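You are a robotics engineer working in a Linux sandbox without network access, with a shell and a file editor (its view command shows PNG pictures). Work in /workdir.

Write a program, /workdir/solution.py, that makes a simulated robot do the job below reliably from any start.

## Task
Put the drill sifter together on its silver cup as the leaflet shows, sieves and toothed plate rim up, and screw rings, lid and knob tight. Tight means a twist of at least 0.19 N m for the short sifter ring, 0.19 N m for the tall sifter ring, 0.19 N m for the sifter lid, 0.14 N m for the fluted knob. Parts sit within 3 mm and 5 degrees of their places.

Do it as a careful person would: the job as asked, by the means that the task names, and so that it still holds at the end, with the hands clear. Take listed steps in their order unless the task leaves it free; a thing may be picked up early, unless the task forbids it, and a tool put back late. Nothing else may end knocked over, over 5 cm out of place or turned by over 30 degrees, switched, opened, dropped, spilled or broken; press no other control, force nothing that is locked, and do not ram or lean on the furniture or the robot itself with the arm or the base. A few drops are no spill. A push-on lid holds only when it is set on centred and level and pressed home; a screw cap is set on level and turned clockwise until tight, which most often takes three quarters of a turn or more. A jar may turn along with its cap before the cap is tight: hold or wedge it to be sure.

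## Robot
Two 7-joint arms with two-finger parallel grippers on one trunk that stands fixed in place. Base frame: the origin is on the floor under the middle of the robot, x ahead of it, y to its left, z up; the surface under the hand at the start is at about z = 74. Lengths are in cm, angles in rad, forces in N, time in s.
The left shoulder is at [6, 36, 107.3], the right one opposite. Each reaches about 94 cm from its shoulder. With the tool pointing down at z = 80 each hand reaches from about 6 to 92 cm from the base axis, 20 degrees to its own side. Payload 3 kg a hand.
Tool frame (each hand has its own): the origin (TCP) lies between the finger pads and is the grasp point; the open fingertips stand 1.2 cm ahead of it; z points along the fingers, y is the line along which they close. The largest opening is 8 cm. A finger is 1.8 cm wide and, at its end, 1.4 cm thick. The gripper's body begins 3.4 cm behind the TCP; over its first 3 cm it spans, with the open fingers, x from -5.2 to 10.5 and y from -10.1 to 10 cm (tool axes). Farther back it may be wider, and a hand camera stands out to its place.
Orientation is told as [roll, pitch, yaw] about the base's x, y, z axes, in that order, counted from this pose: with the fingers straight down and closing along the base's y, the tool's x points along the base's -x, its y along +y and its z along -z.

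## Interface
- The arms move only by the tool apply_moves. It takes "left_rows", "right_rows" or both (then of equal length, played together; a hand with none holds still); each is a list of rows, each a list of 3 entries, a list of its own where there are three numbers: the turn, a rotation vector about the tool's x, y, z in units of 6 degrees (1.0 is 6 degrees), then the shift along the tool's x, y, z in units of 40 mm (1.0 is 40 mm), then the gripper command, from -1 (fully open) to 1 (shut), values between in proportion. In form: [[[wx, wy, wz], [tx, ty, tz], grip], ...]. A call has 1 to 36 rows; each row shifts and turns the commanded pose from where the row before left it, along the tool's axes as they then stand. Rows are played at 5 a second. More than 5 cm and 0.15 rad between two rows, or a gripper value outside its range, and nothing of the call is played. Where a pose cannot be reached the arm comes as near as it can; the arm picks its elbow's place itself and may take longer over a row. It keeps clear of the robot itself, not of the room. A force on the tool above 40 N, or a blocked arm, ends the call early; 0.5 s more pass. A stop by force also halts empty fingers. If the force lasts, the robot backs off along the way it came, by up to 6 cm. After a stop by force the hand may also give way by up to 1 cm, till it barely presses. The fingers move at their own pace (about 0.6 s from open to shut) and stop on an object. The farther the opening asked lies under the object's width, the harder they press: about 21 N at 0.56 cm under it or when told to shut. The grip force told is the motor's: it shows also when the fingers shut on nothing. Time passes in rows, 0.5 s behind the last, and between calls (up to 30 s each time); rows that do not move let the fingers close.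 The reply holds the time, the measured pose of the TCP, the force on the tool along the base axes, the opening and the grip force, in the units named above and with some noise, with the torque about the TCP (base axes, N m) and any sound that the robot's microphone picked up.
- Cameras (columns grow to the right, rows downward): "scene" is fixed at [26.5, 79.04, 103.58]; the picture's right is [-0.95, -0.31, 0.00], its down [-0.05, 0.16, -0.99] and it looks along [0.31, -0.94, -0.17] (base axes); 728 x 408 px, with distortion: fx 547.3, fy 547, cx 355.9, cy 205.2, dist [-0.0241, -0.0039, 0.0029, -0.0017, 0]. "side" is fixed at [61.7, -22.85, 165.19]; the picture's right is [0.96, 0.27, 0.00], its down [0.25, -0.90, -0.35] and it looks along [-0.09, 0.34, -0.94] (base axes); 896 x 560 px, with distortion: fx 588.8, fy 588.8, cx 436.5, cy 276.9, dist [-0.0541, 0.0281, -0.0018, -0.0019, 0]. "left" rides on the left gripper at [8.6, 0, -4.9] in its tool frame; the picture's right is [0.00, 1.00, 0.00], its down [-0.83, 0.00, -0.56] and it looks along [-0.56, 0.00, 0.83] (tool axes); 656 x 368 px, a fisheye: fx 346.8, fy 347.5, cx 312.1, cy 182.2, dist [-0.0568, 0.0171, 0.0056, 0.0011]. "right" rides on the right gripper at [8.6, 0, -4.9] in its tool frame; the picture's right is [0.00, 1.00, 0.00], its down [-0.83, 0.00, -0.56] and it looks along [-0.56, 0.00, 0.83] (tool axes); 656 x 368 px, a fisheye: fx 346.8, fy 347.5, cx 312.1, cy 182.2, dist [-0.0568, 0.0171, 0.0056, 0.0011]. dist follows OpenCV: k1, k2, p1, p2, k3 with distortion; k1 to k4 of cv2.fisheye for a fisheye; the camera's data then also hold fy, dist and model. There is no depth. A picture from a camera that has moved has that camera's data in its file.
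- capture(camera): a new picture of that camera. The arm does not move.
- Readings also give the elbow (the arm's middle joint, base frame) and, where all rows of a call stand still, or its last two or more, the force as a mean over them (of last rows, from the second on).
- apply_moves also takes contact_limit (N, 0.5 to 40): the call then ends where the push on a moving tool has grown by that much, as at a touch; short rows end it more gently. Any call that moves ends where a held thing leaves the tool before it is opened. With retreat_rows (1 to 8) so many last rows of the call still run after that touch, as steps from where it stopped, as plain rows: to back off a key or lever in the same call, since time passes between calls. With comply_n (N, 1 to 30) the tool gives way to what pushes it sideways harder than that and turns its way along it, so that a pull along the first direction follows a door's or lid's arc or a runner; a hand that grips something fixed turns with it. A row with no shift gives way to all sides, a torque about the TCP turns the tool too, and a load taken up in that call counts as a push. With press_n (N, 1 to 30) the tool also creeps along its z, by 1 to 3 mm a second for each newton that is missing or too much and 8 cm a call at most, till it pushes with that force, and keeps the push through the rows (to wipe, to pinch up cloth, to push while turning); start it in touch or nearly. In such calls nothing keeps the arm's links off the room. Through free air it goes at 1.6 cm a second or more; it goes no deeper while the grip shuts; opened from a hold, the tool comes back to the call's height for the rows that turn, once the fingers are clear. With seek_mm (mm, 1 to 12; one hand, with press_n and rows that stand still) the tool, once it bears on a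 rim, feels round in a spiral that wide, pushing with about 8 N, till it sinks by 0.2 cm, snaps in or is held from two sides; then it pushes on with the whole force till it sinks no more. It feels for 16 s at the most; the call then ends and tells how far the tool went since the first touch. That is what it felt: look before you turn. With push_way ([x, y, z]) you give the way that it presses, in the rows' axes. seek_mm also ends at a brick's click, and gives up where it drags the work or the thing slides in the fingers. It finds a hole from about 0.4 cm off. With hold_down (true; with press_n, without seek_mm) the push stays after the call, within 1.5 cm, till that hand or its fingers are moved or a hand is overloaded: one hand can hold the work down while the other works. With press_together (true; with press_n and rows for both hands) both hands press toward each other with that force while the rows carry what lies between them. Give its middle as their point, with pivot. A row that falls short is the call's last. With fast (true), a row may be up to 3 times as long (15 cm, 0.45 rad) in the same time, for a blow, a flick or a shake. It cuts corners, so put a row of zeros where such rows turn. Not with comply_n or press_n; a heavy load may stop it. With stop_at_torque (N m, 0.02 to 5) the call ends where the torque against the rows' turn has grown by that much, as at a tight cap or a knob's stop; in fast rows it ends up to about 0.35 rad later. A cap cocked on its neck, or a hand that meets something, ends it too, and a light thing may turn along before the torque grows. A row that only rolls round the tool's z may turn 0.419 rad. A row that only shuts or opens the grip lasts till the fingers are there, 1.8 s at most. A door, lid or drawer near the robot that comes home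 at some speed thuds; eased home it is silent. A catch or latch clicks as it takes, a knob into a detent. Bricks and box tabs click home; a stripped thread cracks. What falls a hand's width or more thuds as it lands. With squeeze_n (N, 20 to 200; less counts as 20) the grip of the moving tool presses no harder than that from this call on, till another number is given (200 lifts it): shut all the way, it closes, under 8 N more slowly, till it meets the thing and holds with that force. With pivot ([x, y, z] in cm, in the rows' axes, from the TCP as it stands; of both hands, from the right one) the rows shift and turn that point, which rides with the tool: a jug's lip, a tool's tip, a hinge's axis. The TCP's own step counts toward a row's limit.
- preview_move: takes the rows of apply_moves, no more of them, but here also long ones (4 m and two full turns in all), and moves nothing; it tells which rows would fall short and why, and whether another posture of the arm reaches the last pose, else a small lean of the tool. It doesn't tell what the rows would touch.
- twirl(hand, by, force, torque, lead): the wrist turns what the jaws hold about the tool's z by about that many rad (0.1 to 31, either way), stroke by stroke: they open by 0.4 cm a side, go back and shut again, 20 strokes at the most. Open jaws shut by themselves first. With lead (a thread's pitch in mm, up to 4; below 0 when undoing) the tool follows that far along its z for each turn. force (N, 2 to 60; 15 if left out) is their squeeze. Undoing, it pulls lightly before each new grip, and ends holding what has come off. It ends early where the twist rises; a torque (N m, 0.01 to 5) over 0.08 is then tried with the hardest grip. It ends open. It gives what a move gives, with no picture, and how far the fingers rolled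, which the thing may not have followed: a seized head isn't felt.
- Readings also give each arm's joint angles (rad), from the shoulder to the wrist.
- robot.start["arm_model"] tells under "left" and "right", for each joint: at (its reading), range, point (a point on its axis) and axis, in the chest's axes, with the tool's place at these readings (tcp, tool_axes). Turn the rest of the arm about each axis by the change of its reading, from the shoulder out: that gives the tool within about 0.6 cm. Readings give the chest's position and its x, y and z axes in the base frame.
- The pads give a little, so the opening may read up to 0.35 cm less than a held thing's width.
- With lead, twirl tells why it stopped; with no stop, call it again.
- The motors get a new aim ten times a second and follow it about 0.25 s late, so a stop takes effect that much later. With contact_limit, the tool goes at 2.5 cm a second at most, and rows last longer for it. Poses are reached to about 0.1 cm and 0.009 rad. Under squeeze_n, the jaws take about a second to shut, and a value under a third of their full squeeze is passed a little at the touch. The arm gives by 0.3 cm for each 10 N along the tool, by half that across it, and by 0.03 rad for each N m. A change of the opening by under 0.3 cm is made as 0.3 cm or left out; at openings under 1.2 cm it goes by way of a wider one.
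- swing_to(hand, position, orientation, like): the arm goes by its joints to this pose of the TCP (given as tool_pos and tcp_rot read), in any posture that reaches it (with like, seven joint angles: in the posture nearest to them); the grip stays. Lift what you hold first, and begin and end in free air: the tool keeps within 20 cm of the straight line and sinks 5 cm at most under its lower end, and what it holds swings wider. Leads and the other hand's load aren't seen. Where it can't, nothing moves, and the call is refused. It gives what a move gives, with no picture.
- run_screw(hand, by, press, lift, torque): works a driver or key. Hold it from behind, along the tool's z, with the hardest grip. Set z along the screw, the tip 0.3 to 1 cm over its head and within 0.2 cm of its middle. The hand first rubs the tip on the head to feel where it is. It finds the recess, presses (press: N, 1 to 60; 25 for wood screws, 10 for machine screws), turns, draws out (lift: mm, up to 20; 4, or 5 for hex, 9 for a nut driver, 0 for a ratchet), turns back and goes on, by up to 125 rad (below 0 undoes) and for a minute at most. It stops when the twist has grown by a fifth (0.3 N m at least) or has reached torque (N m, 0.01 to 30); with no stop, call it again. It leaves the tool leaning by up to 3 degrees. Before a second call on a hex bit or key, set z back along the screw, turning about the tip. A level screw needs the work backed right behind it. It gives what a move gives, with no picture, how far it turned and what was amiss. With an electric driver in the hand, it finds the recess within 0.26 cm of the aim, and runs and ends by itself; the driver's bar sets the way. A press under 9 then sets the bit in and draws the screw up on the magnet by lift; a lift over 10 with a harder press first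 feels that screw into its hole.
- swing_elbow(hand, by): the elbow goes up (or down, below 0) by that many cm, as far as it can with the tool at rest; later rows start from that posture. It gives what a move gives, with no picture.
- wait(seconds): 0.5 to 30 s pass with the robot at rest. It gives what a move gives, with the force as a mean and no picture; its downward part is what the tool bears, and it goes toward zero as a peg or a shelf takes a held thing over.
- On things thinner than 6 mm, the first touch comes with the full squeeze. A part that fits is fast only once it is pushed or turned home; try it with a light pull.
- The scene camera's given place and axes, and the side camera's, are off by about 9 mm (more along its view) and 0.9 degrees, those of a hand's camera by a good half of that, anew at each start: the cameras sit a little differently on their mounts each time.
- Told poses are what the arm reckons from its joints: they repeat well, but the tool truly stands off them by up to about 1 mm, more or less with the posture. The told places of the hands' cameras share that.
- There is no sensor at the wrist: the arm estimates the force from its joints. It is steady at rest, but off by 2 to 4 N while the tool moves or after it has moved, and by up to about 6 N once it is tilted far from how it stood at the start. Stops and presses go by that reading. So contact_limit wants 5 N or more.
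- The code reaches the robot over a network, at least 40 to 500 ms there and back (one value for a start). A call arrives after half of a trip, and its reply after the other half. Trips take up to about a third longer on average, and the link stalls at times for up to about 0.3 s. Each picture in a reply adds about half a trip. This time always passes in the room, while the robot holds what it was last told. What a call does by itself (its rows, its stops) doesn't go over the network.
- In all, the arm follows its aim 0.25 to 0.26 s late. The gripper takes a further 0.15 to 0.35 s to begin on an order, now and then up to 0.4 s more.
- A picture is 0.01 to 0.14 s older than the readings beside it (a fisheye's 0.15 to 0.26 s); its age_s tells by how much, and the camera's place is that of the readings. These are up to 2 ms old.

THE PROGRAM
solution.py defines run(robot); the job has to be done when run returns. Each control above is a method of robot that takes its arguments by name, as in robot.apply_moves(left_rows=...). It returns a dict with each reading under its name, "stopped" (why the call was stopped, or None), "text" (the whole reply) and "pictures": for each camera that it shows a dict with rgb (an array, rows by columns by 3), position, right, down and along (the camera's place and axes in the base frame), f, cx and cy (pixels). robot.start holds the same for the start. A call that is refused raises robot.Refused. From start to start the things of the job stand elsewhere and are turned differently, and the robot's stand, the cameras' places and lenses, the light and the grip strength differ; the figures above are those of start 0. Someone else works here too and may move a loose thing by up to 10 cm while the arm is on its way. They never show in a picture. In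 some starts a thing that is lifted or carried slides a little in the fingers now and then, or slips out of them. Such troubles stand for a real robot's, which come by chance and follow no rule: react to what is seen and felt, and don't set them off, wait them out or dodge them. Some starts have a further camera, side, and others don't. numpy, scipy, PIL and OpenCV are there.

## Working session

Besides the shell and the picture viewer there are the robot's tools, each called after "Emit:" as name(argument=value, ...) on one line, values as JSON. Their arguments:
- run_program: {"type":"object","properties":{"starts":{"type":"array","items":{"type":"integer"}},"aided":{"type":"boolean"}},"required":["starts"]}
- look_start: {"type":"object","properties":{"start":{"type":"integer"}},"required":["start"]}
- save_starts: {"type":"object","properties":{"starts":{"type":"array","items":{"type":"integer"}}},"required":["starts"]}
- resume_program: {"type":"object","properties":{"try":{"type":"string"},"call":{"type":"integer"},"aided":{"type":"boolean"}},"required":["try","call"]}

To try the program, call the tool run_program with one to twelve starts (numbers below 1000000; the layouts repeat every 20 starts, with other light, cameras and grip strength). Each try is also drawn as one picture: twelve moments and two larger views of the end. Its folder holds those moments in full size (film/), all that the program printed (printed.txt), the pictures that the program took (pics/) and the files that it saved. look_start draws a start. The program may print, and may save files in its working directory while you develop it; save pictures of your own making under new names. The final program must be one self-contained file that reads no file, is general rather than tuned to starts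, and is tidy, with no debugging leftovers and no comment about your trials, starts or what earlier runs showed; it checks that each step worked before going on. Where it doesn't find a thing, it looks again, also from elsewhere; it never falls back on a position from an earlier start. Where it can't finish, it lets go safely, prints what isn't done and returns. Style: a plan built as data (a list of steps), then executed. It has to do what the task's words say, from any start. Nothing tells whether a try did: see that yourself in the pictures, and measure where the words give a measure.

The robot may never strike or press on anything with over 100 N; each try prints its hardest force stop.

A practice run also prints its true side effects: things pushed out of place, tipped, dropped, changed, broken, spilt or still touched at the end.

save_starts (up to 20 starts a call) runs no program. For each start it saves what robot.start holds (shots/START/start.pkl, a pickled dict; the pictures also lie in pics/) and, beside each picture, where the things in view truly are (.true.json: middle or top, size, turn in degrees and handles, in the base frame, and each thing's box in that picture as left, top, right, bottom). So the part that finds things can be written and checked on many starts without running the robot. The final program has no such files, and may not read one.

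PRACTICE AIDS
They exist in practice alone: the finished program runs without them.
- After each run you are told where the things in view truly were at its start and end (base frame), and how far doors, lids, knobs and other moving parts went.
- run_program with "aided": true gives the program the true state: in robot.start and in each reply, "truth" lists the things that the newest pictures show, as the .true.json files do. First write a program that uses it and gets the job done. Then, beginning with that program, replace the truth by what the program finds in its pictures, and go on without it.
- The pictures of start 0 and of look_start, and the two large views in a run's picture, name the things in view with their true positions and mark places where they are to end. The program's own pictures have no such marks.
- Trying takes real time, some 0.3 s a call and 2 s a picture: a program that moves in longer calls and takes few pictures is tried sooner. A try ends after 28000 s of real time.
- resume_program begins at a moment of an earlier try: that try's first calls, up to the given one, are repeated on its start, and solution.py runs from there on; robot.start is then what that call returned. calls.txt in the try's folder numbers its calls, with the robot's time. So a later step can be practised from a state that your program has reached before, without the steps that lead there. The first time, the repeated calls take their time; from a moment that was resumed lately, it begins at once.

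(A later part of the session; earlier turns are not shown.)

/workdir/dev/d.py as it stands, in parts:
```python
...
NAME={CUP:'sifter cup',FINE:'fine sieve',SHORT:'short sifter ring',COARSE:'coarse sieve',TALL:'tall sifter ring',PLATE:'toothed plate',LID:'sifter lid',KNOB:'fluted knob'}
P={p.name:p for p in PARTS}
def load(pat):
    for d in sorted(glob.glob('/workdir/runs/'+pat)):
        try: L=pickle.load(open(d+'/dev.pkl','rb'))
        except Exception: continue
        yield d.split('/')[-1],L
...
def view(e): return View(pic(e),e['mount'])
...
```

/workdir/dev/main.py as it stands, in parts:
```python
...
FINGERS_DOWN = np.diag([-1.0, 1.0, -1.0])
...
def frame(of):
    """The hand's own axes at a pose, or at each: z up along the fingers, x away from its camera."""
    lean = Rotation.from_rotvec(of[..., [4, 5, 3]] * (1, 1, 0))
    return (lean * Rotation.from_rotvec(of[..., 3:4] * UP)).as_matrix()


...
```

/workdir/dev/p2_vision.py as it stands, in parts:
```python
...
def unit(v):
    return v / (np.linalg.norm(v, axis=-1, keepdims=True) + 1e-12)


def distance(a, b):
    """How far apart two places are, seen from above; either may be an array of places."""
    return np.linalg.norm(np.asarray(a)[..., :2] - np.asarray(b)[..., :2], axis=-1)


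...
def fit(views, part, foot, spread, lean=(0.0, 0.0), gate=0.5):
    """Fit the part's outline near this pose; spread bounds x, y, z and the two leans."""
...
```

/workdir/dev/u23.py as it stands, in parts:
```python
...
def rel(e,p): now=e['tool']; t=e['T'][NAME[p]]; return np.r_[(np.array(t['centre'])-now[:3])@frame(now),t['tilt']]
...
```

View /workdir/view/a.png

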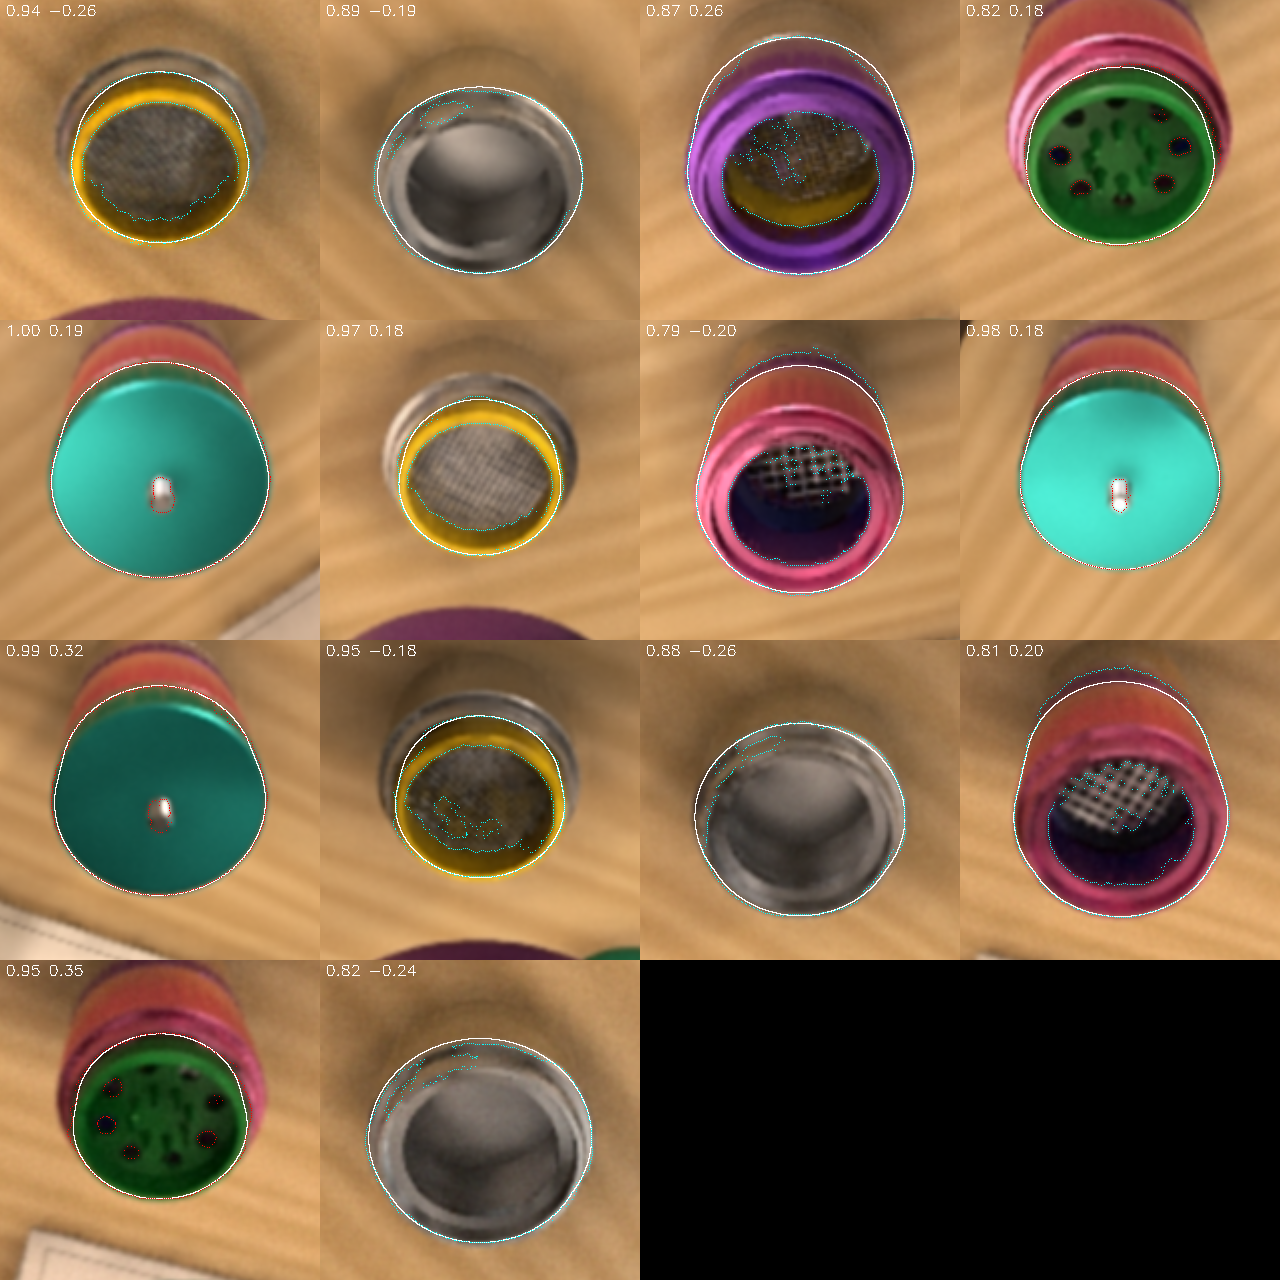

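```bash
cd /workdir/dev && cat > u30.py <<'E'
from u23 import *
np.set_printoptions(suppress=True,linewidth=200)
S=[];N=[]
for name,L in list(load('03[01]_*')):
    for i,e in enumerate(L):
        if e['kind']=='pic' and e['grasp'] and 'look_at_stack' in e['at'] and L[i+1]['at'][-2:]==['seat','lower'] and L[i-2]['kind']=='pic':
            p=P[e['grasp'][0]]; top=P[e['built'][-1]]; now=e['tool']; F=frame(now); v=view(e); foot=np.array(e['grasp'][1],float)
            z=74+top.seat; tt=e['T'][NAME[top]]
            if tt['tilt']>1: continue
            tr=rel(e,p); ge=foot[:2]-tr[:2]
            s=fit([v],top,(*tt['centre'][:2],z),(1,1,.02,0,0)); se=((s.foot-np.array(tt['centre']))@F)[:2]; net=se-ge
            pc=e['pic']; cam=np.array(pc['position']); ax=np.array([pc['right'],pc['down'],pc['along']])
            T=F@FINGERS_DOWN; told=now[:3]+T@np.array([8.6,0,-4.9])
            way=unit(((now-L[i-2]['tool'])[:3]*(1,1,0))@F)[:2]
            zt=tr[2]-p.height/2-foot[2]
            S.append(np.r_[net,(cam-told)@F,way,pc['age_s'],zt,(ax@F)[2,0],now[3]-L[i-2]['tool'][3],np.linalg.norm(now[4:]),distance(now,(6,36 if e['side']=='left' else -36))]); N.append((name,p.name))
S=np.array(S); print(S.mean(0).round(3)); print(S.std(0).round(3))
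print(np.corrcoef(S.T)[:2].round(2))
E
python u30.py
```

```text
[-0.004  0.026  0.02  -0.003 -0.017  0.086 -0.294  0.209 -0.008  0.563 -0.12   0.004 59.208]
[0.099 0.066 0.093 0.088 0.1   0.548 0.779 0.023 0.065 0.001 0.391 0.003 8.567]
[[ 1.    0.12  0.09 -0.09 -0.27 -0.18 -0.16  0.19 -0.07  0.12  0.07  0.06 -0.19]
 [ 0.12  1.    0.26  0.13 -0.07 -0.02 -0.18  0.07 -0.13  0.16  0.26  0.02 -0.16]]
```

```bash
cd /workdir/dev && cat > u31.py <<'E'
from u23 import *
np.set_printoptions(suppress=True,linewidth=200)
for name,L in list(load('031_start5[34]')):
    for i,e in enumerate(L):
        if e['kind']=='pic' and e['side']=='right' and e['n']>40 and e['n']<230 and 'stroke' not in e['at']:
            now=e['tool']; F=frame(now); pc=e['pic']; cam=np.array(pc['position']); T=F@FINGERS_DOWN; told=now[:3]+T@np.array([8.6,0,-4.9])
            print(name[4:],e['n'],e['at'][-2:],((cam-told)@F).round(2),pc['age_s'],(now-L[i-1]['aim'])[:3].round(2) if L[i-1]['kind']=='move' else '')
E
python u31.py
```

```text
start53 41 ['seat', 'look_at_stack'] [ 0.11 -0.09  0.11] 0.258 [-0.02 -0.13 -0.07]
start53 47 ['put_on', 'sits'] [ 0.11 -0.12  0.1 ] 0.247 [-0.03 -0.03  0.04]
start53 49 ['seat', 'take'] [ 0.15 -0.12  0.11] 0.26 [-0.04  0.01 -0.1 ]
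start53 52 ['seat', 'gauge_grasp'] [ 0.14 -0.05  0.1 ] 0.231 [ 0.01 -0.04 -0.03]
start53 54 ['seat', 'look_at_stack'] [ 0.12 -0.08  0.11] 0.251 [-0.11 -0.04 -0.11]
start53 59 ['put_on', 'sits'] [ 0.09 -0.13  0.1 ] 0.25 [-0.13  0.03  0.04]
start53 109 ['seat', 'take'] [ 0.12 -0.11  0.11] 0.241 [0.08 0.01 0.02]
start53 112 ['seat', 'gauge_grasp'] [ 0.11 -0.1   0.08] 0.236 [ 0.   -0.01  0.  ]
start53 114 ['seat', 'look_at_stack'] [ 0.12 -0.12  0.11] 0.233 [ 0.02  0.01 -0.05]
start53 119 ['put_on', 'sits'] [ 0.14 -0.12  0.11] 0.252 [ 0.01  0.01 -0.05]
start53 185 ['recover', 'look_over'] [ 0.08 -0.03  0.16] 0.244 [-0.01 -0.01 -0.02]
start53 187 ['recover', 'look_over'] [ 0.13 -0.07  0.12] 0.236 [ 0.04 -0.05  0.  ]
start53 189 ['recover', 'look_over'] [ 0.14 -0.06  0.14] 0.23 [ 0.11  0.06 -0.19]
start53 191 ['recover', 'look_over'] [ 0.08 -0.07  0.14] 0.246 [ 0.04 -0.04  0.05]
start53 193 ['seat', 'take'] [ 0.1  -0.08  0.09] 0.233 [-0.01  0.14 -0.04]
start53 196 ['seat', 'gauge_grasp'] [ 0.12 -0.11  0.1 ] 0.247 [0.01 0.   0.01]
start53 198 ['seat', 'look_at_stack'] [ 0.12 -0.11  0.11] 0.232 [-0.18 -0.05  0.17]
start53 204 ['put_on', 'sits'] [ 0.12 -0.13  0.1 ] 0.241 [ 0.   -0.03 -0.01]
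start53 206 ['seat', 'take'] [-0.03 -0.17  0.08] 0.255 [-0.03  0.06 -0.01]
start53 209 ['seat', 'gauge_grasp'] [ 0.04 -0.19  0.09] 0.249 [ 0.   -0.01  0.06]
start53 211 ['seat', 'look_at_stack'] [ 0.13 -0.1   0.07] 0.236 [-0.08 -0.04  0.07]
start53 216 ['put_on', 'sits'] [ 0.12 -0.08  0.09] 0.247 [ 0.01 -0.06 -0.01]
start54 42 ['make_room', 'take'] [-0.14 -0.02  0.04] 0.158 [ 0.05  0.07 -0.07]
start54 50 ['seat', 'take'] [-0.07  0.02  0.09] 0.164 [-0.08 -0.07  0.04]
start54 53 ['seat', 'gauge_grasp'] [-0.13  0.03  0.09] 0.153 [ 0.02 -0.03  0.01]
start54 55 ['seat', 'look_at_stack'] [-0.11 -0.    0.08] 0.164 [-0.12 -0.    0.04]
start54 61 ['put_on', 'sits'] [-0.08  0.02  0.06] 0.179 [-0.11  0.   -0.21]
start54 63 ['seat', 'take'] [-0.07  0.09  0.09] 0.153 [ 0.02  0.02 -0.05]
start54 66 ['seat', 'gauge_grasp'] [-0.1   0.09  0.08] 0.152 [-0.01  0.    0.  ]
start54 68 ['seat', 'look_at_stack'] [-0.13 -0.01  0.08] 0.174 [-0.06  0.01 -0.08]
start54 73 ['put_on', 'sits'] [-0.07  0.02  0.09] 0.166 [-0.04 -0.06 -0.08]
start54 123 ['seat', 'take'] [-0.12  0.04  0.04] 0.176 [0.07 0.05 0.05]
start54 126 ['recover', 'look_over'] [-0.09 -0.08  0.05] 0.184 [-0.07 -0.1  -0.01]
start54 128 ['recover', 'look_over'] [-0.09 -0.09  0.08] 0.154 [ 0.02  0.03 -0.07]
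start54 130 ['recover', 'look_over'] [-0.05 -0.07  0.09] 0.172 [0.08 0.07 0.05]
start54 132 ['recover', 'look_over'] [-0.12 -0.11  0.09] 0.178 [ 0.   -0.02  0.  ]
start54 134 ['seat', 'take'] [-0.06  0.07  0.11] 0.16 [ 0.03 -0.08  0.02]
start54 137 ['seat', 'gauge_grasp'] [-0.06  0.1   0.05] 0.172 [-0.01 -0.01  0.01]
start54 139 ['seat', 'look_at_stack'] [-0.15  0.    0.05] 0.151 [ 0.05  0.07 -0.01]
start54 145 ['put_on', 'sits'] [-0.1  -0.02  0.05] 0.171 [ 0.01 -0.09 -0.26]
```

```bash
cd /workdir/dev && ls && wc -l p*.py && cat p1_head.py && cat build.sh
```

```text
build.sh
common.py
d.py
data.py
e1.py
e2.py
e3.py
e4.py
e5.py
e6.py
ed.py
last.sh
lib0.py
main.py
old
p1_head.py
p2_vision.py
p3_move.py
p4_job.py
show.sh
t1.py
t2.py
t3.py
t4.py
t5.py
t6.py
u1.py
u10.py
u11.py
u12.py
u13.py
u14.py
u15.py
u16.py
u17.py
u18.py
u19.py
u2.py
u20.py
u21.py
u22.py
u23.py
u24.py
u25.py
u26.py
u27.py
u28.py
u29.py
u3.py
u30.py
u31.py
u4.py
u5.py
u6.py
u7.py
u8.py
u9.pkl
u9.py
wrap.py
x1.py
x2.py
x3.py
x4.py
   72 p1_head.py
  355 p2_vision.py
  231 p3_move.py
  701 p4_job.py
 1359 total
"""Assemble the drill sifter on its silver cup and screw it tight.

Lengths are in cm, angles in rad, forces in N. A part's place is the middle of its foot.
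"""
import collections
import copy
from dataclasses import dataclass, field, replace

import cv2
import numpy as np
from scipy.optimize import least_squares
from scipy.spatial.transform import Rotation

TABLE = 74.0
TURN = 2 * np.pi
UP = np.array([0.0, 0.0, 1.0])


# ---------------------------------------------------------------- parts and plan

@dataclass(frozen=True)
class Thread:
    length: float       # the turn from the first touch to tight
    face: float         # height over the part's foot of the face that the fingertips drive
    spread: float       # the opening that puts the fingertips on that face


@dataclass(frozen=True)
class Part:
    name: str
    colour: str
    outline: tuple      # the cylinders that show in its colour: (radius, from height, to height)
    radius: float
    height: float
    hold: float         # height of the TCP over its foot when it is gripped
    seat: float         # height of its foot over the table in the finished sifter
    thread: Thread = None


DISC = ((2.186, 0.09, 1.075),)
CUP = Part('cup', 'silver', ((2.73, 3.36, 3.4), (2.42, 3.4, 4.12)), 2.8, 4.1, 2.6, 0.0)
FINE = Part('fine sieve', 'yellow', DISC, 2.2, 1.2, 1.9, 3.6)
SHORT = Part('short ring', 'purple', ((2.76, 0.05, 2.41), (2.467, 2.41, 3.07)), 2.8, 3.1, 2.1, 3.4,
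             Thread(3 * TURN, 3.1, 3.6))
COARSE = Part('coarse sieve', 'blue', DISC, 2.2, 1.2, 1.9, 6.0)
TALL = Part('tall ring', 'pink', ((2.79, 0.07, 3.33), (2.467, 3.33, 4.08)), 2.8, 4.1, 3.0, 5.8,
            Thread(3 * TURN, 4.1, 3.6))
PLATE = Part('toothed plate', 'green', DISC, 2.2, 1.2, 1.9, 9.4)
LID = Part('lid', 'teal', ((2.75, 0.01, 1.845),), 2.8, 2.8, 1.7, 9.2, Thread(3 * TURN, 2.0, 4.0))
KNOB = Part('knob', 'black', ((1.33, 0.03, 1.86),), 1.4, 2.0, 1.8, 11.15, Thread(6 * TURN, 2.0, 1.6))
PARTS = (CUP, FINE, SHORT, COARSE, TALL, PLATE, LID, KNOB)
THREAD_DEPTH = 0.6      # by this much a screwed part sinks from its first touch

PLAN = [
    ('survey', None),
    ('put_on', FINE),
    ('put_on', SHORT),
    ('screw_tight', SHORT),
    ('put_on', COARSE),
    ('put_on', TALL),
    ('screw_tight', TALL),
    ('put_on', PLATE),
    ('put_on', LID),
    ('screw_tight', LID),
    ('put_on', KNOB),
    ('screw_tight', KNOB),
]
TRIES = 8               # for each step


class Trouble(Exception):
    """A step did not go as it should; it may be tried again."""
#!/bin/bash
cd /workdir/dev; cat p1_head.py p2_vision.py p3_move.py p4_job.py > main.py
if [ "$1" = final ]; then cp main.py ../solution.py; else cat main.py $1 wrap.py > ../solution.py; fi
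python -m pyflakes main.py 2>/dev/null; python -c "exec(open('/workdir/solution.py').read())"
```

```bash
cd /workdir/dev && cat p2_vision.py
```

```text
# ---------------------------------------------------------------- seeing

LEAFLET_WIDTH = 42.0
WOOD_RGB = np.array([0.66, 0.50, 0.32], np.float32)
MOUNT_SPREAD = np.array([0.3, 0.3, 0.8, 0.006, 0.006, 0.006])
# Hue, saturation and value ranges once the table is balanced to WOOD_RGB. The first range
# tells a part from the others; the rest take in its wall, which mirrors the wood.
COLOURS = {
    'wood': [((20, 42), (0.36, 0.72), (0.28, 9))],
    'table': [((22, 40), (0.40, 0.68), (0.42, 9))],
    'paper': [((0, 360), (0.0, 0.33), (0.45, 9))],
    'silver': [((0, 360), (0.0, 0.33), (0.04, 9))],
    'black': [((0, 360), (0.0, 0.33), (0.0, 0.42)), ((-30, 60), (0.0, 1), (0.0, 0.2))],
    'yellow': [((37, 60), (0.60, 1), (0.10, 9))],
    'green': [((85, 138), (0.35, 1), (0.05, 9)), ((55, 145), (0.25, 1), (0.02, 9))],
    'teal': [((145, 195), (0.30, 1), (0.05, 9)), ((55, 200), (0.15, 1), (0.02, 9))],
    'blue': [((205, 250), (0.20, 1), (0.05, 9)), ((195, 262), (0.10, 1), (0.02, 9))],
    'purple': [((255, 320), (0.25, 1), (0.04, 9)), ((250, 378), (0.20, 1), (0.02, 9))],
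    'pink': [((325, 365), (0.25, 1), (0.10, 9)), ((320, 380), (0.25, 1), (0.14, 9))],
}


def unit(v):
    return v / (np.linalg.norm(v, axis=-1, keepdims=True) + 1e-12)


def distance(a, b):
    """How far apart two places are, seen from above; either may be an array of places."""
    return np.linalg.norm(np.asarray(a)[..., :2] - np.asarray(b)[..., :2], axis=-1)


def sample(image, pixels):
    """The image at the given pixels (an array of rows by columns by 2), 0 outside."""
    return cv2.remap(image, np.ascontiguousarray(pixels, np.float32), None, cv2.INTER_LINEAR)


def about_z(angle):
    return Rotation.from_rotvec([0.0, 0.0, angle]).as_matrix()


def leaning(lean):
    """The axes of a part that is tipped by this rotation vector about x and y."""
    return Rotation.from_rotvec([lean[0], lean[1], 0.0]).as_matrix()


def lean_of(axis):
    """The rotation vector about x and y that tips the upright to this direction."""
    return (unit(np.cross(UP, axis)) * np.arccos(np.clip(axis[2], -1, 1)))[:2]


def camera_pose(picture, mount):
    """The camera's place and axes, with the told ones corrected by its mount's shift and turn."""
    axes = np.array([picture['right'], picture['down'], picture['along']], float)
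    origin = np.asarray(picture['position'], float) + mount[:3] @ axes
    return origin, Rotation.from_rotvec(mount[3:]).as_matrix().T @ axes


@dataclass
class Sighting:
    foot: np.ndarray
    lean: np.ndarray
    cover: float        # the share of the outline's round that the picture bears out
    match: float = 0.0  # the cover and how well the colour fills the outline, together


class View:
    """One picture of a hand's fisheye camera."""

    def __init__(self, picture, mount):
        self.origin, self.axes = camera_pose(picture, mount)
        self.focal = np.array([picture['f'], picture.get('fy', picture['f'])])
        self.middle = np.array([picture['cx'], picture['cy']])
        self.angles = np.linspace(0, 1.5, 1500)
        self.radii = self.angles * np.polyval([*picture['dist'][3::-1], 1], self.angles ** 2)
        rgb = cv2.GaussianBlur(np.asarray(picture['rgb'], np.float32) / 255, (0, 0), 0.7)
        wood = self.within(cv2.cvtColor(rgb, cv2.COLOR_RGB2HSV), ((15, 50), (0.35, 0.75), (0.3, 1)))
        if wood.mean() > 0.03:
            rgb = rgb * (WOOD_RGB / np.median(rgb[wood], axis=0))
        self.rgb = rgb.astype(np.float32)
        self.hsv = cv2.cvtColor(self.rgb, cv2.COLOR_RGB2HSV)
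        self.borders = {}

    @staticmethod
    def within(hsv, ranges):
        (h0, h1), (s0, s1), (v0, v1) = ranges
        h, s, v = np.moveaxis(hsv, -1, 0)
        return ((h - h0) % 360 <= h1 - h0) & (s >= s0) & (s <= s1) & (v >= v0) & (v <= v1)

    def mask(self, colour, walls=False):
        ranges = COLOURS[colour] if walls else COLOURS[colour][:1]
        return np.any([self.within(self.hsv, r) for r in ranges], axis=0).astype(np.float32)

    def pixels(self, points):
        q = (points - self.origin) @ self.axes.T
        angle = np.arctan2(np.hypot(q[..., 0], q[..., 1]), q[..., 2])
        radius = np.interp(angle, self.angles, self.radii)
        return self.middle + self.focal * unit(q[..., :2]) * radius[..., None]

    def rays(self, pixels):
        q = (pixels - self.middle) / self.focal
        angle = np.interp(np.linalg.norm(q, axis=-1), self.radii, self.angles)[..., None]
        return np.concatenate([unit(q) * np.sin(angle), np.cos(angle)], -1) @ self.axes

    def in_frame(self, origin, axes):
        """The same view with its places told in another frame."""
        other = copy.copy(self)
        other.origin, other.axes = (self.origin - origin) @ axes, self.axes @ axes
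        return other

    def from_above(self, colours, xs, ys, z):
        """Where the level plane at z shows each of these colours, on the grid of xs by ys."""
        x, y = np.meshgrid(xs, ys, indexing='ij')
        pixels = self.pixels(np.dstack([x, y, np.full_like(x, z)]))
        return [sample(self.mask(colour), pixels) for colour in colours]

    def border(self, colour):
        """The border of a colour: its points, to a fraction of a pixel, and outward normals."""
        if colour not in self.borders:
            soft = cv2.GaussianBlur(self.mask(colour, walls=True), (0, 0), 1.3)
            solid = (soft > 0.5).astype(np.uint8)
            edge = solid > cv2.erode(solid, cv2.getStructuringElement(cv2.MORPH_CROSS, (3, 3)))
            edge[:4] = edge[-4:] = edge[:, :4] = edge[:, -4:] = False
            points = np.argwhere(edge)[:30000, ::-1].astype(float)
            normals = -unit(np.stack([np.gradient(soft, axis=a)[edge][:30000] for a in (1, 0)], -1))
            if len(points):
                steps = np.arange(-2.5, 3.6, 0.5)
                across = sample(self.rgb, points[:, None] + steps[:, None] * normals[:, None])
                change = np.linalg.norm(across[:, 2:] - across[:, :-2], axis=-1)
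                weight = np.maximum(change - 0.7 * change.max(1, keepdims=True), 0) + 1e-9
                points = points + normals * (weight @ steps[1:-1] / weight.sum(1))[:, None]
            self.borders[colour] = points, normals
        return self.borders[colour]

    def outside(self, part, foot, lean, rays):
        """By how far each ray passes the part's outline; below 0 where it hits the part."""
        axes = leaning(lean)
        start, way = (self.origin - foot) @ axes, rays @ axes
        nearest = -(way[:, :2] @ start[:2]) / (way[:, 0] ** 2 + way[:, 1] ** 2 + 1e-12)
        gaps = []
        for radius, low, high in part.outline:
            ends = (np.array([[low], [high]]) - start[2]) / (way[:, 2] + 1e-12)
            point = start[:2] + np.clip(nearest, ends.min(0), ends.max(0))[:, None] * way[:, :2]
            slant = np.sqrt(way[:, 2] ** 2 / (way[:, 2] ** 2 + np.sum(way[:, :2] * unit(point), 1) ** 2))
            gaps.append((np.linalg.norm(point, axis=1) - radius) * slant)
        return np.min(gaps, axis=0)

    def edge_near(self, part, foot, lean, within):
        """The border points near the part's outline, their rays, and the rays one pixel farther out."""
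        points, normals = self.border(part.colour)
        near = np.abs(self.outside(part, foot, lean, self.rays(points))) < within
        return points[near], self.rays(points[near]), self.rays(points[near] + normals[near])

    def cover(self, points, middle):
        """The share of the round about a place in which the picture has enough of these points."""
        if not len(points):
            return 0.0
        spokes = points - self.pixels(middle)
        sectors = np.bincount((np.arctan2(*spokes.T) % (2 * np.pi) / (2 * np.pi) * 24).astype(int))
        enough = 0.4 * np.linalg.norm(spokes, axis=1).mean() * 2 * np.pi / 24
        return np.minimum(sectors / enough, 1).sum() / 24

    def find(self, part, z, near, within, others=(), z_spread=0.02):
        """The best sighting of the part standing upright at height z, or None.

        What shows on the other things, given as posts, does not count.
        """
        cell = 0.2
        xs, ys = (np.arange(m - w, m + w, cell) for m, w in zip(near, within))
        radius, _, top = part.outline[-1]
        r = np.hypot(*np.mgrid[-28:29, -28:29]) * cell
        own, wood = self.from_above((part.colour, 'wood'), xs, ys, z + top)
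        for x, y, extent, height in others:
            for level in np.linspace(TABLE, min(height, self.origin[2] - 4), 5):
                scale = (self.origin[2] - z - top) / (self.origin[2] - level)
                middle = (self.origin[:2] + ((x, y) - self.origin[:2]) * scale - (xs[0], ys[0])) / cell
                cv2.circle(own, (round(middle[1]), round(middle[0])), round((extent + 0.6) * scale / cell), 0, -1)

        def share(seen, inner, outer):
            band = ((r >= inner) & (r < outer)).astype(np.float32)
            return cv2.filter2D(seen, -1, band / band.sum(), borderType=cv2.BORDER_CONSTANT)

        inner = 0 if part in (CUP, LID, KNOB) else radius - 0.3
        score = share(own, inner, radius) - share(own, part.radius + 0.3, part.radius + 1.2)
        score *= np.minimum(share(wood, part.radius + 0.8, part.radius + 2.5) / 0.4, 1)
        found = []
        for _ in range(3):
            i, j = np.unravel_index(score.argmax(), score.shape)
            if score[i, j] > 0.25:
                seen = fit([self], part, (xs[i], ys[j], z), (1, 1, z_spread, 0, 0))
                found.append(replace(seen, match=seen.cover + score[i, j]))
            score[np.hypot(xs[:, None] - xs[i], ys - ys[j]) < 3] = 0
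        return max((seen for seen in found if seen.cover > 0.48), key=lambda seen: seen.match, default=None)


def fit(views, part, foot, spread, lean=(0.0, 0.0), gate=0.5):
    """Fit the part's outline near this pose; spread bounds x, y, z and the two leans."""
    guess, spread = np.array([*foot, *lean], float), np.asarray(spread, float)
    points, rays, beyond = zip(*(view.edge_near(part, guess[:3], guess[3:], 2 * gate + 0.5) for view in views))
    pixel = np.mean([np.linalg.norm(guess[:3] - view.origin) / view.focal[0] for view in views])

    def gaps(change, bundles):
        pose = guess + change * spread
        return [view.outside(part, pose[:3], pose[3:], bundle) for view, bundle in zip(views, bundles)]

    change = np.zeros(5)
    for width in (gate, gate * 0.6, gate * 0.35, gate * 0.2, 0, 0):
        width = max(width, 1.5 * pixel)
        used = [(np.abs(gap) < width) & (farther - gap > 0.5 * pixel)
                for gap, farther in zip(gaps(change, rays), gaps(change, beyond))]
        chosen = [bundle[which] for bundle, which in zip(rays, used)]
        if sum(map(len, chosen)) < 12:
            return Sighting(guess[:3], guess[3:], 0.0)
        change = least_squares(
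            lambda c: np.r_[np.arcsinh(2 * np.concatenate(gaps(c, chosen)) / width) * width / pixel / 4, c],
            change, method='lm', max_nfev=40).x
    pose = guess + change * spread
    middle = pose[:3] + leaning(pose[3:])[:, 2] * (part.outline[0][1] + part.outline[-1][2]) / 2
    covers = [view.cover(some[which], middle) for view, some, which in zip(views, points, used)]
    return Sighting(pose[:3], pose[3:], np.mean(covers))


@dataclass
class Lie:
    """How a part lies: its middle, and the direction from its foot to its top."""
    middle: np.ndarray
    axis: np.ndarray


def find_blob(views, part, spots, posts):
    """The place over one of these spots, outside the posts, where the views show most of the part's colour."""
    cells = spots[:, None] + np.arange(0.5, 14, 0.5)[:, None] * UP
    score = np.zeros(cells.shape[:2])
    for view in views:
        seen, pixels = view.mask(part.colour), view.pixels(cells)
        widths = 2 * part.radius * view.focal[0] / np.linalg.norm(cells - view.origin, axis=-1)
        sizes = np.round(1.25 ** np.round(np.log(widths) / np.log(1.25))).astype(int)
        for size in np.unique(sizes):
            contrast = cv2.blur(seen, (size, size)) - cv2.blur(seen, (2 * size, 2 * size))
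            score += sample(contrast, pixels) * (sizes == size)
    for post in posts:
        score[np.ix_(distance(spots, post) < post[2], cells[0, :, 2] < post[3])] = 0
    return cells[np.unravel_index(score.argmax(), score.shape)] - UP * part.height / 2


def is_top_face(view, part, face, normal):
    """Whether this end of a sieve, the plate, the lid or the knob is its top."""
    x, y = np.mgrid[-1.8:1.8:0.06, -1.8:1.8:0.06]
    radius, across = np.hypot(x, y), unit(np.cross(normal, face - view.origin))
    pixels = view.pixels(face + x[..., None] * np.cross(across, normal) + y[..., None] * across)
    own, light = sample(view.mask(part.colour), pixels), sample(view.hsv[..., 2], pixels)
    rough = np.abs(cv2.GaussianBlur(light, (0, 0), 1.5) - cv2.GaussianBlur(light, (0, 0), 5))
    rough = rough[radius < 0.6].mean() / (light[radius < 1].mean() + 0.02)
    if part == PLATE:
        return rough > 0.025                                # its teeth
    if part == KNOB:
        return rough < 0.06                                 # no hole
    if part == LID:
        return own[radius < 0.6].mean() < 0.95              # its bare stud
    return own[(radius < 1.8) & (x > 1.3)].mean() > 0.6     # a sieve's far wall, inside the rim


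def looks_upright(view, part, seen):
    """Whether one close view bears out that a part stands the right way up."""
    face = seen.foot + UP * part.outline[-1][2]
    return seen.cover > 0.7 and (len(part.outline) > 1 or is_top_face(view, part, face, UP))


def find_lie(views, part, middle):
    """How a part lies about this place, whichever way up, or None."""
    def fitted(shape, centre, lean, gate):
        half = (shape.outline[0][1] + shape.outline[-1][2]) / 2
        seen = fit(views, shape, centre - leaning(lean)[:, 2] * half, (1, 1, 1, 0.4, 0.4), lean, gate)
        return seen, seen.foot + leaning(seen.lean)[:, 2] * half

    leans = [(0, 0)] + [tilt * about_z(i * step)[:2, 0] for tilt, step in ((0.75, 1.05), (1.57, 0.52))
                        for i in range(6)]
    rough, centre = max((fitted(part, middle, lean, 0.9) for lean in leans), key=lambda found: found[0].cover)
    inverted = replace(part, outline=tuple((r, part.height - b, part.height - a) for r, a, b in part.outline[::-1]))
    fits = [fitted(shape, centre, rough.lean, 0.5)[0] for shape in (part, inverted)]
    if max(seen.cover for seen in fits) < 0.5:
        return None
    axis, votes = leaning(fits[0].lean)[:, 2], fits[0].cover - fits[1].cover
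    for view in views if len(part.outline) == 1 else ():
        slant = unit(view.origin - centre) @ axis
        if 0.3 < abs(slant) < 0.96:
            face = fits[0].foot + axis * part.outline[0][2 if slant > 0 else 1]
            votes += slant if is_top_face(view, part, face, np.sign(slant) * axis) else -slant
    seen = fits[int(votes < 0)]
    axis = leaning(seen.lean)[:, 2]
    return Lie(seen.foot + axis * part.height / 2, axis if votes >= 0 else -axis)


def solve_mount(pictures, part, foot):
    """The camera's mount from pictures of one part at rest, and the worst misfit left (cm)."""
    mount, place = np.zeros(6), foot[:2]
    for _ in range(2):
        views = [View(picture, mount) for picture in pictures]
        seen = [view.find(part, foot[2], place, (9, 9), z_spread=1.0) for view in views]
        if not all(one and one.cover > 0.6 for one in seen):
            return mount, np.inf
        offsets = [view.axes @ (sighting.foot - view.origin) for view, sighting in zip(views, seen)]

        def misfits(guess):
            errors = []
            for picture, offset in zip(pictures, offsets):
                origin, axes = camera_pose(picture, guess[:6])
                error = axes @ (np.array([*guess[6:], foot[2]]) - origin) - offset
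                errors.append(error - 0.85 * unit(offset) * (error @ unit(offset)))
            return np.array(errors)

        best = least_squares(lambda g: np.r_[misfits(g).ravel() / 0.015, g[:6] / MOUNT_SPREAD],
                             np.r_[mount, place], x_scale=[1, 1, 1, 0.05, 0.05, 0.05, 1, 1]).x
        mount, place = best[:6], best[6:]
    return mount, np.linalg.norm(misfits(best), axis=1).max()


def find_table(views):
    """The outline of the table's top, as far as the views show it."""
    xs, ys = np.arange(15, 105, 0.5), np.arange(-60, 65, 0.5)
    seen = np.max([view.from_above(['table'], xs, ys, TABLE)[0] for view in views], axis=0) > 0.5
    seen = cv2.morphologyEx(seen.astype(np.uint8), cv2.MORPH_OPEN, np.ones((7, 7)))
    shapes = cv2.findContours(seen, cv2.RETR_EXTERNAL, cv2.CHAIN_APPROX_SIMPLE)[0]
    if not shapes:
        return None
    corners = cv2.convexHull(max(shapes, key=cv2.contourArea))[:, 0]
    return np.float32(np.c_[xs[corners[:, 1]], ys[corners[:, 0]]])


def find_leaflet(views):
    """The two ends of the leaflet's front edge (as wide as it may be, if partly hidden), or None."""
    xs, ys = np.arange(40, 100, 0.25), np.arange(-55, 60, 0.5)
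    edge = np.zeros((len(xs) - 8, len(ys)), bool)
    for view in views:
        wood, paper = view.from_above(('wood', 'paper'), xs, ys, TABLE)
        edge |= (wood[:-8] > 0.5) & (cv2.blur(paper, (5, 5))[8:] > 0.8)
    rows, columns = np.nonzero(edge)
    points = np.c_[xs[rows + 4], ys[columns]]
    best = (0, None, None)
    for angle in np.arange(-0.35, 0.36, 0.02):
        depth, along = (points @ about_z(angle)[:2, :2]).T
        for line in np.arange(45, 95, 0.5):
            close = np.abs(depth - line) < 0.8
            covered = np.unique(np.round(along[close]))
            if len(covered) >= best[0]:
                counts = np.searchsorted(covered, covered + LEAFLET_WIDTH + 2) - np.arange(len(covered))
                if len(covered) and counts.max() + close.sum() * 1e-4 > best[0]:
                    span = covered[counts.argmax():][:counts.max()]
                    best = (counts.max() + close.sum() * 1e-4, angle, (np.median(depth[close]), span))
    if best[0] < 15:
        return None
    line, span = best[2]
    ends = (min(span[0], span[-1] - LEAFLET_WIDTH), max(span[-1], span[0] + LEAFLET_WIDTH))
    return np.array([[line, end] for end in ends]) @ about_z(best[1])[:2, :2].T
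```

```bash
cd /workdir/dev && cat p3_move.py
```

```text
# ---------------------------------------------------------------- moving
# A pose is [x, y, z, yaw, lean about x, lean about y]; with no lean the fingers point down.

FINGERS_DOWN = np.diag([-1.0, 1.0, -1.0])
FINGERTIP = 1.22        # from the TCP to the ends of the fingers
REACH = 76.0            # from the shoulder, with the fingers down
GIVE = 0.045            # cm by which the arm gives for each N of push
SPREAD = 0.009          # cm by which it reaches out farther under each N
PITCHES = (-0.45, 0.95)     # so far the hand may lean to put something down
ROLL_SPAN = 2.6         # the wrist rolls this far to either side of its middle


def pose(place, yaw, lean=(0.0, 0.0)):
    return np.array([*place, yaw, *lean], float)


def pitched(place, yaw, pitch):
    """A pose that leans about the line on which the fingers close; above 0 the camera rises."""
    return pose(place, yaw, pitch * about_z(yaw)[:2, 1])


def frame(of):
    """The hand's own axes at a pose, or at each: z up along the fingers, x away from its camera."""
    lean = Rotation.from_rotvec(of[..., [4, 5, 3]] * (1, 1, 0))
    return (lean * Rotation.from_rotvec(of[..., 3:4] * UP)).as_matrix()


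def raised(of, by):
    return of + pose(UP * by, 0)


def drawn_back(of, by):
    return of + pose(frame(of)[:, 2] * by, 0)


class Hand:
    def __init__(self, robot, side):
        self.robot, self.side = robot, side
        self.sign = 1 if side == 'left' else -1
        self.shoulder = np.array([6.0, 36.0 * self.sign])
        self.rest = pose((35, 48 * self.sign, 108), 0)
        self.reading = robot.start
        self.aim = self.measured()      # the commanded pose, which the rows go on from
        self.opening = 8.0
        self.rows = []
        self.mount = np.zeros(6)
        self.calibrated = False
        self.middles = []               # where its camera saw the middle between the fingers
        self.stop = ''                  # why the last push was stopped

    def read(self, name):
        return self.reading[f'{self.side}_{name}']

    def bearing(self, place):
        return np.arctan2(place[1] - self.shoulder[1], place[0] - self.shoulder[0])

    def yaws(self, place):
        """The lowest and the highest yaw that the wrist allows over a place."""
        middle = self.bearing(place) - 0.78 * self.sign
        return middle - ROLL_SPAN, middle + ROLL_SPAN

    def reaches(self, place):
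        return 22 <= distance(place, self.shoulder) <= REACH

    def strain(self, place):
        """How far a place lies outside the range in which the arm works at ease."""
        return np.maximum(np.abs(distance(place, self.shoulder) - 58) - 13, 0)

    def holds(self, part):
        return abs(self.read('width') + 0.08 - 2 * part.radius) < 0.25

    def measured(self):
        place = self.read('tool_pos')
        axes = Rotation.from_euler('xyz', self.read('tcp_rot')).as_matrix()
        lean = lean_of(axes[:, 2])
        level = leaning(lean).T @ axes
        middle = np.mean(self.yaws(place))
        yaw = middle + (np.arctan2(level[1, 0], level[0, 0]) - middle + np.pi) % (2 * np.pi) - np.pi
        return pose(place, yaw, lean)

    def add(self, goal, step=4.5, turn=0.14):
        """Add rows that go straight to a pose."""
        start, way = self.aim, goal - self.aim
        count = max(np.linalg.norm(way[:3]) / step, (abs(way[3]) + np.linalg.norm(way[4:])) / turn)
        count = int(np.ceil(count - 1e-6))
        for i in range(1, count + 1):
            after = start + way * i / count
            axes = frame(self.aim) @ FINGERS_DOWN
            spin = Rotation.from_matrix(axes.T @ frame(after) @ FINGERS_DOWN).as_rotvec(degrees=True)
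            shift = (after - self.aim)[:3] @ axes
            self.rows.append([np.round(spin / 6, 6).tolist(), np.round(shift / 4, 6).tolist(),
                              1 - self.opening / 4])
            self.aim = after

    def add_roll(self, yaw, turn=0.41):
        self.add(pose(self.aim[:3], yaw, self.aim[4:]), turn=turn)

    def add_rest(self, count=1):
        self.rows += [[[0, 0, 0], [0, 0, 0], 1 - self.opening / 4]] * count

    def play(self, guarded=True, **options):
        """Play the rows that were added; gives the reason if they were stopped."""
        rows, self.rows = self.rows, []
        for i in range(0, len(rows), 36):
            self.reading = self.robot.apply_moves(**{f'{self.side}_rows': rows[i:i + 36]}, **options)
            if self.reading['stopped']:
                break
        self.aim = self.measured()
        if guarded and 'left the tool' in (self.reading['stopped'] or ''):
            raise Trouble(f'what the {self.side} hand held has slipped out')
        return self.reading['stopped']

    def move(self, *goals, step=4.5):
        """Go through free air by way of these poses, and come to rest."""
        for goal in goals:
            self.add(goal, step)
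        self.add_rest()
        goal = self.aim
        stopped = self.play()
        if stopped:
            raise Trouble(f'the {self.side} hand was stopped: {stopped}')
        if np.linalg.norm((self.aim - goal)[:3]) > 1 or np.linalg.norm((self.aim - goal)[3:]) > 0.1:
            raise Trouble(f'the {self.side} hand fell short')

    def lift(self, z):
        """Go straight up to a height, from wherever a push has left the hand."""
        self.add(pose((*self.aim[:2], z), self.aim[3], self.aim[4:]), step=1.5)

    def lower(self, goal, feel=0.0, limit=8):
        """Go gently to a pose, then slowly on down by feel; tells whether something was touched."""
        self.add(goal, step=0.5)
        self.add(raised(goal, -feel), step=0.15)
        return self.play(contact_limit=limit) is not None

    def press(self, push, **options):
        """Play the rows that were added while pushing down; gives the height of the TCP after them."""
        aim = self.aim
        self.stop = self.play(press_n=push, **options) or ''
        if not self.stop:
            self.aim = pose((*aim[:2], self.aim[2] - push * GIVE), aim[3], aim[4:])
        return self.read('tool_pos')[2]

    def grip(self, opening):
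        aim, self.opening = self.aim, opening
        self.add_rest()
        if not self.play():
            self.aim = aim

    def picture(self):
        return self.robot.capture(camera=self.side)['pictures'][self.side]

    def look(self):
        return View(self.picture(), self.mount)


@dataclass
class Grasp:
    """How a part sits in the fingers: its foot and lean in the hand's own axes."""
    part: Part
    foot: np.ndarray
    lean: np.ndarray
    bias: np.ndarray = field(default_factory=lambda: np.zeros(5))   # of the outline fit, in those

    @property
    def axis(self):
        return leaning(self.lean)[:, 2]

    @property
    def middle(self):
        return self.foot + self.axis * self.part.height / 2

    @property
    def depth(self):
        """How far it hangs under the TCP, with the fingers down."""
        return self.resting(np.zeros(3), 0, 0)[2]

    def upright(self, place, yaw):
        """The hand's pose that stands the part upright with its foot at a place."""
        goal = pitched(place, yaw, -self.lean[1])
        goal[:3] -= frame(goal) @ self.foot
        return goal

    def resting(self, spot, yaw, pitch):
        """The hand's pose, at this yaw and pitch, in which the part just touches a spot from above."""
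        goal = pitched(spot, yaw, pitch)
        axis = frame(goal) @ self.axis
        goal[:3] -= frame(goal) @ self.middle
        return raised(goal, self.part.height / 2 * abs(axis[2]) + self.part.radius * np.hypot(*axis[:2]))


# ---------------------------------------------------------------- keeping clear
# Obstacles are upright posts: rows of [x, y, radius, height of the top]. The hand is made of
# boxes in its own axes: x from, x to, y from, y to (on either side), underside.

BODY = [(-3.3, 3.3, 0, 10.2, 3.4), (-11.4, 5.3, 0, 3.5, 3.4), (-7.0, 10.5, 0, 6.0, 10.2)]


def leaflet_posts(edge):
    """The leaflet leans back from its front edge by 30 degrees."""
    along = unit(edge[1] - edge[0])
    back = np.array([along[1], -along[0]])
    return [(*(point + back * depth), 2.0, TABLE + min(26.5, 1.73 * depth))
            for point in np.linspace(*edge, 24) for depth in (0.8, *np.arange(2, 20, 1.5))]


def clearance(poses, opening, posts, grasp=None, table=True):
    """For each pose, the least gap that the hand and what it holds leave to the posts.

    The table counts as well, for the hand's body.
    """
    half = opening / 2
    boxes = BODY + [(-0.9, 0.9, half, half + 1.4, -FINGERTIP), (-1.2, 1.2, half, half + 3.0, 1.0)]
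    if grasp:
        boxes.append((-grasp.part.radius, grasp.part.radius, 0, grasp.part.radius, -grasp.depth))
    poses, posts = np.atleast_2d(poses), np.reshape(posts, (-1, 4))
    axes = frame(poses)
    x, y, top = np.moveaxis((posts[:, [0, 1, 3]] - poses[:, None, :3]) @ axes, -1, 0)
    y, top = np.abs(y), top + np.outer(np.hypot(axes[:, 2, 0], axes[:, 2, 1]), posts[:, 2])
    gaps = [np.maximum(np.hypot(x - np.clip(x, x0, x1), y - np.clip(y, y0, y1)) - posts[:, 2], underside - top)
            for x0, x1, y0, y1, underside in boxes]
    corners = np.array([(x, y, underside) for x0, x1, _, y1, underside in BODY for x in (x0, x1) for y in (-y1, y1)])
    over_table = poses[:, 2] + (axes[:, 2] @ corners.T).min(1) - TABLE
    return np.minimum(np.min(gaps, axis=(0, 2), initial=99.0), over_table if table else np.inf)


def along_route(route):
    """Poses at short steps along a route of poses."""
    return np.vstack([np.linspace(a, b, 2 + int(np.linalg.norm(b[:3] - a[:3]) + 10 * np.linalg.norm(b[3:] - a[3:])))
                      for a, b in zip(route, route[1:])])
```

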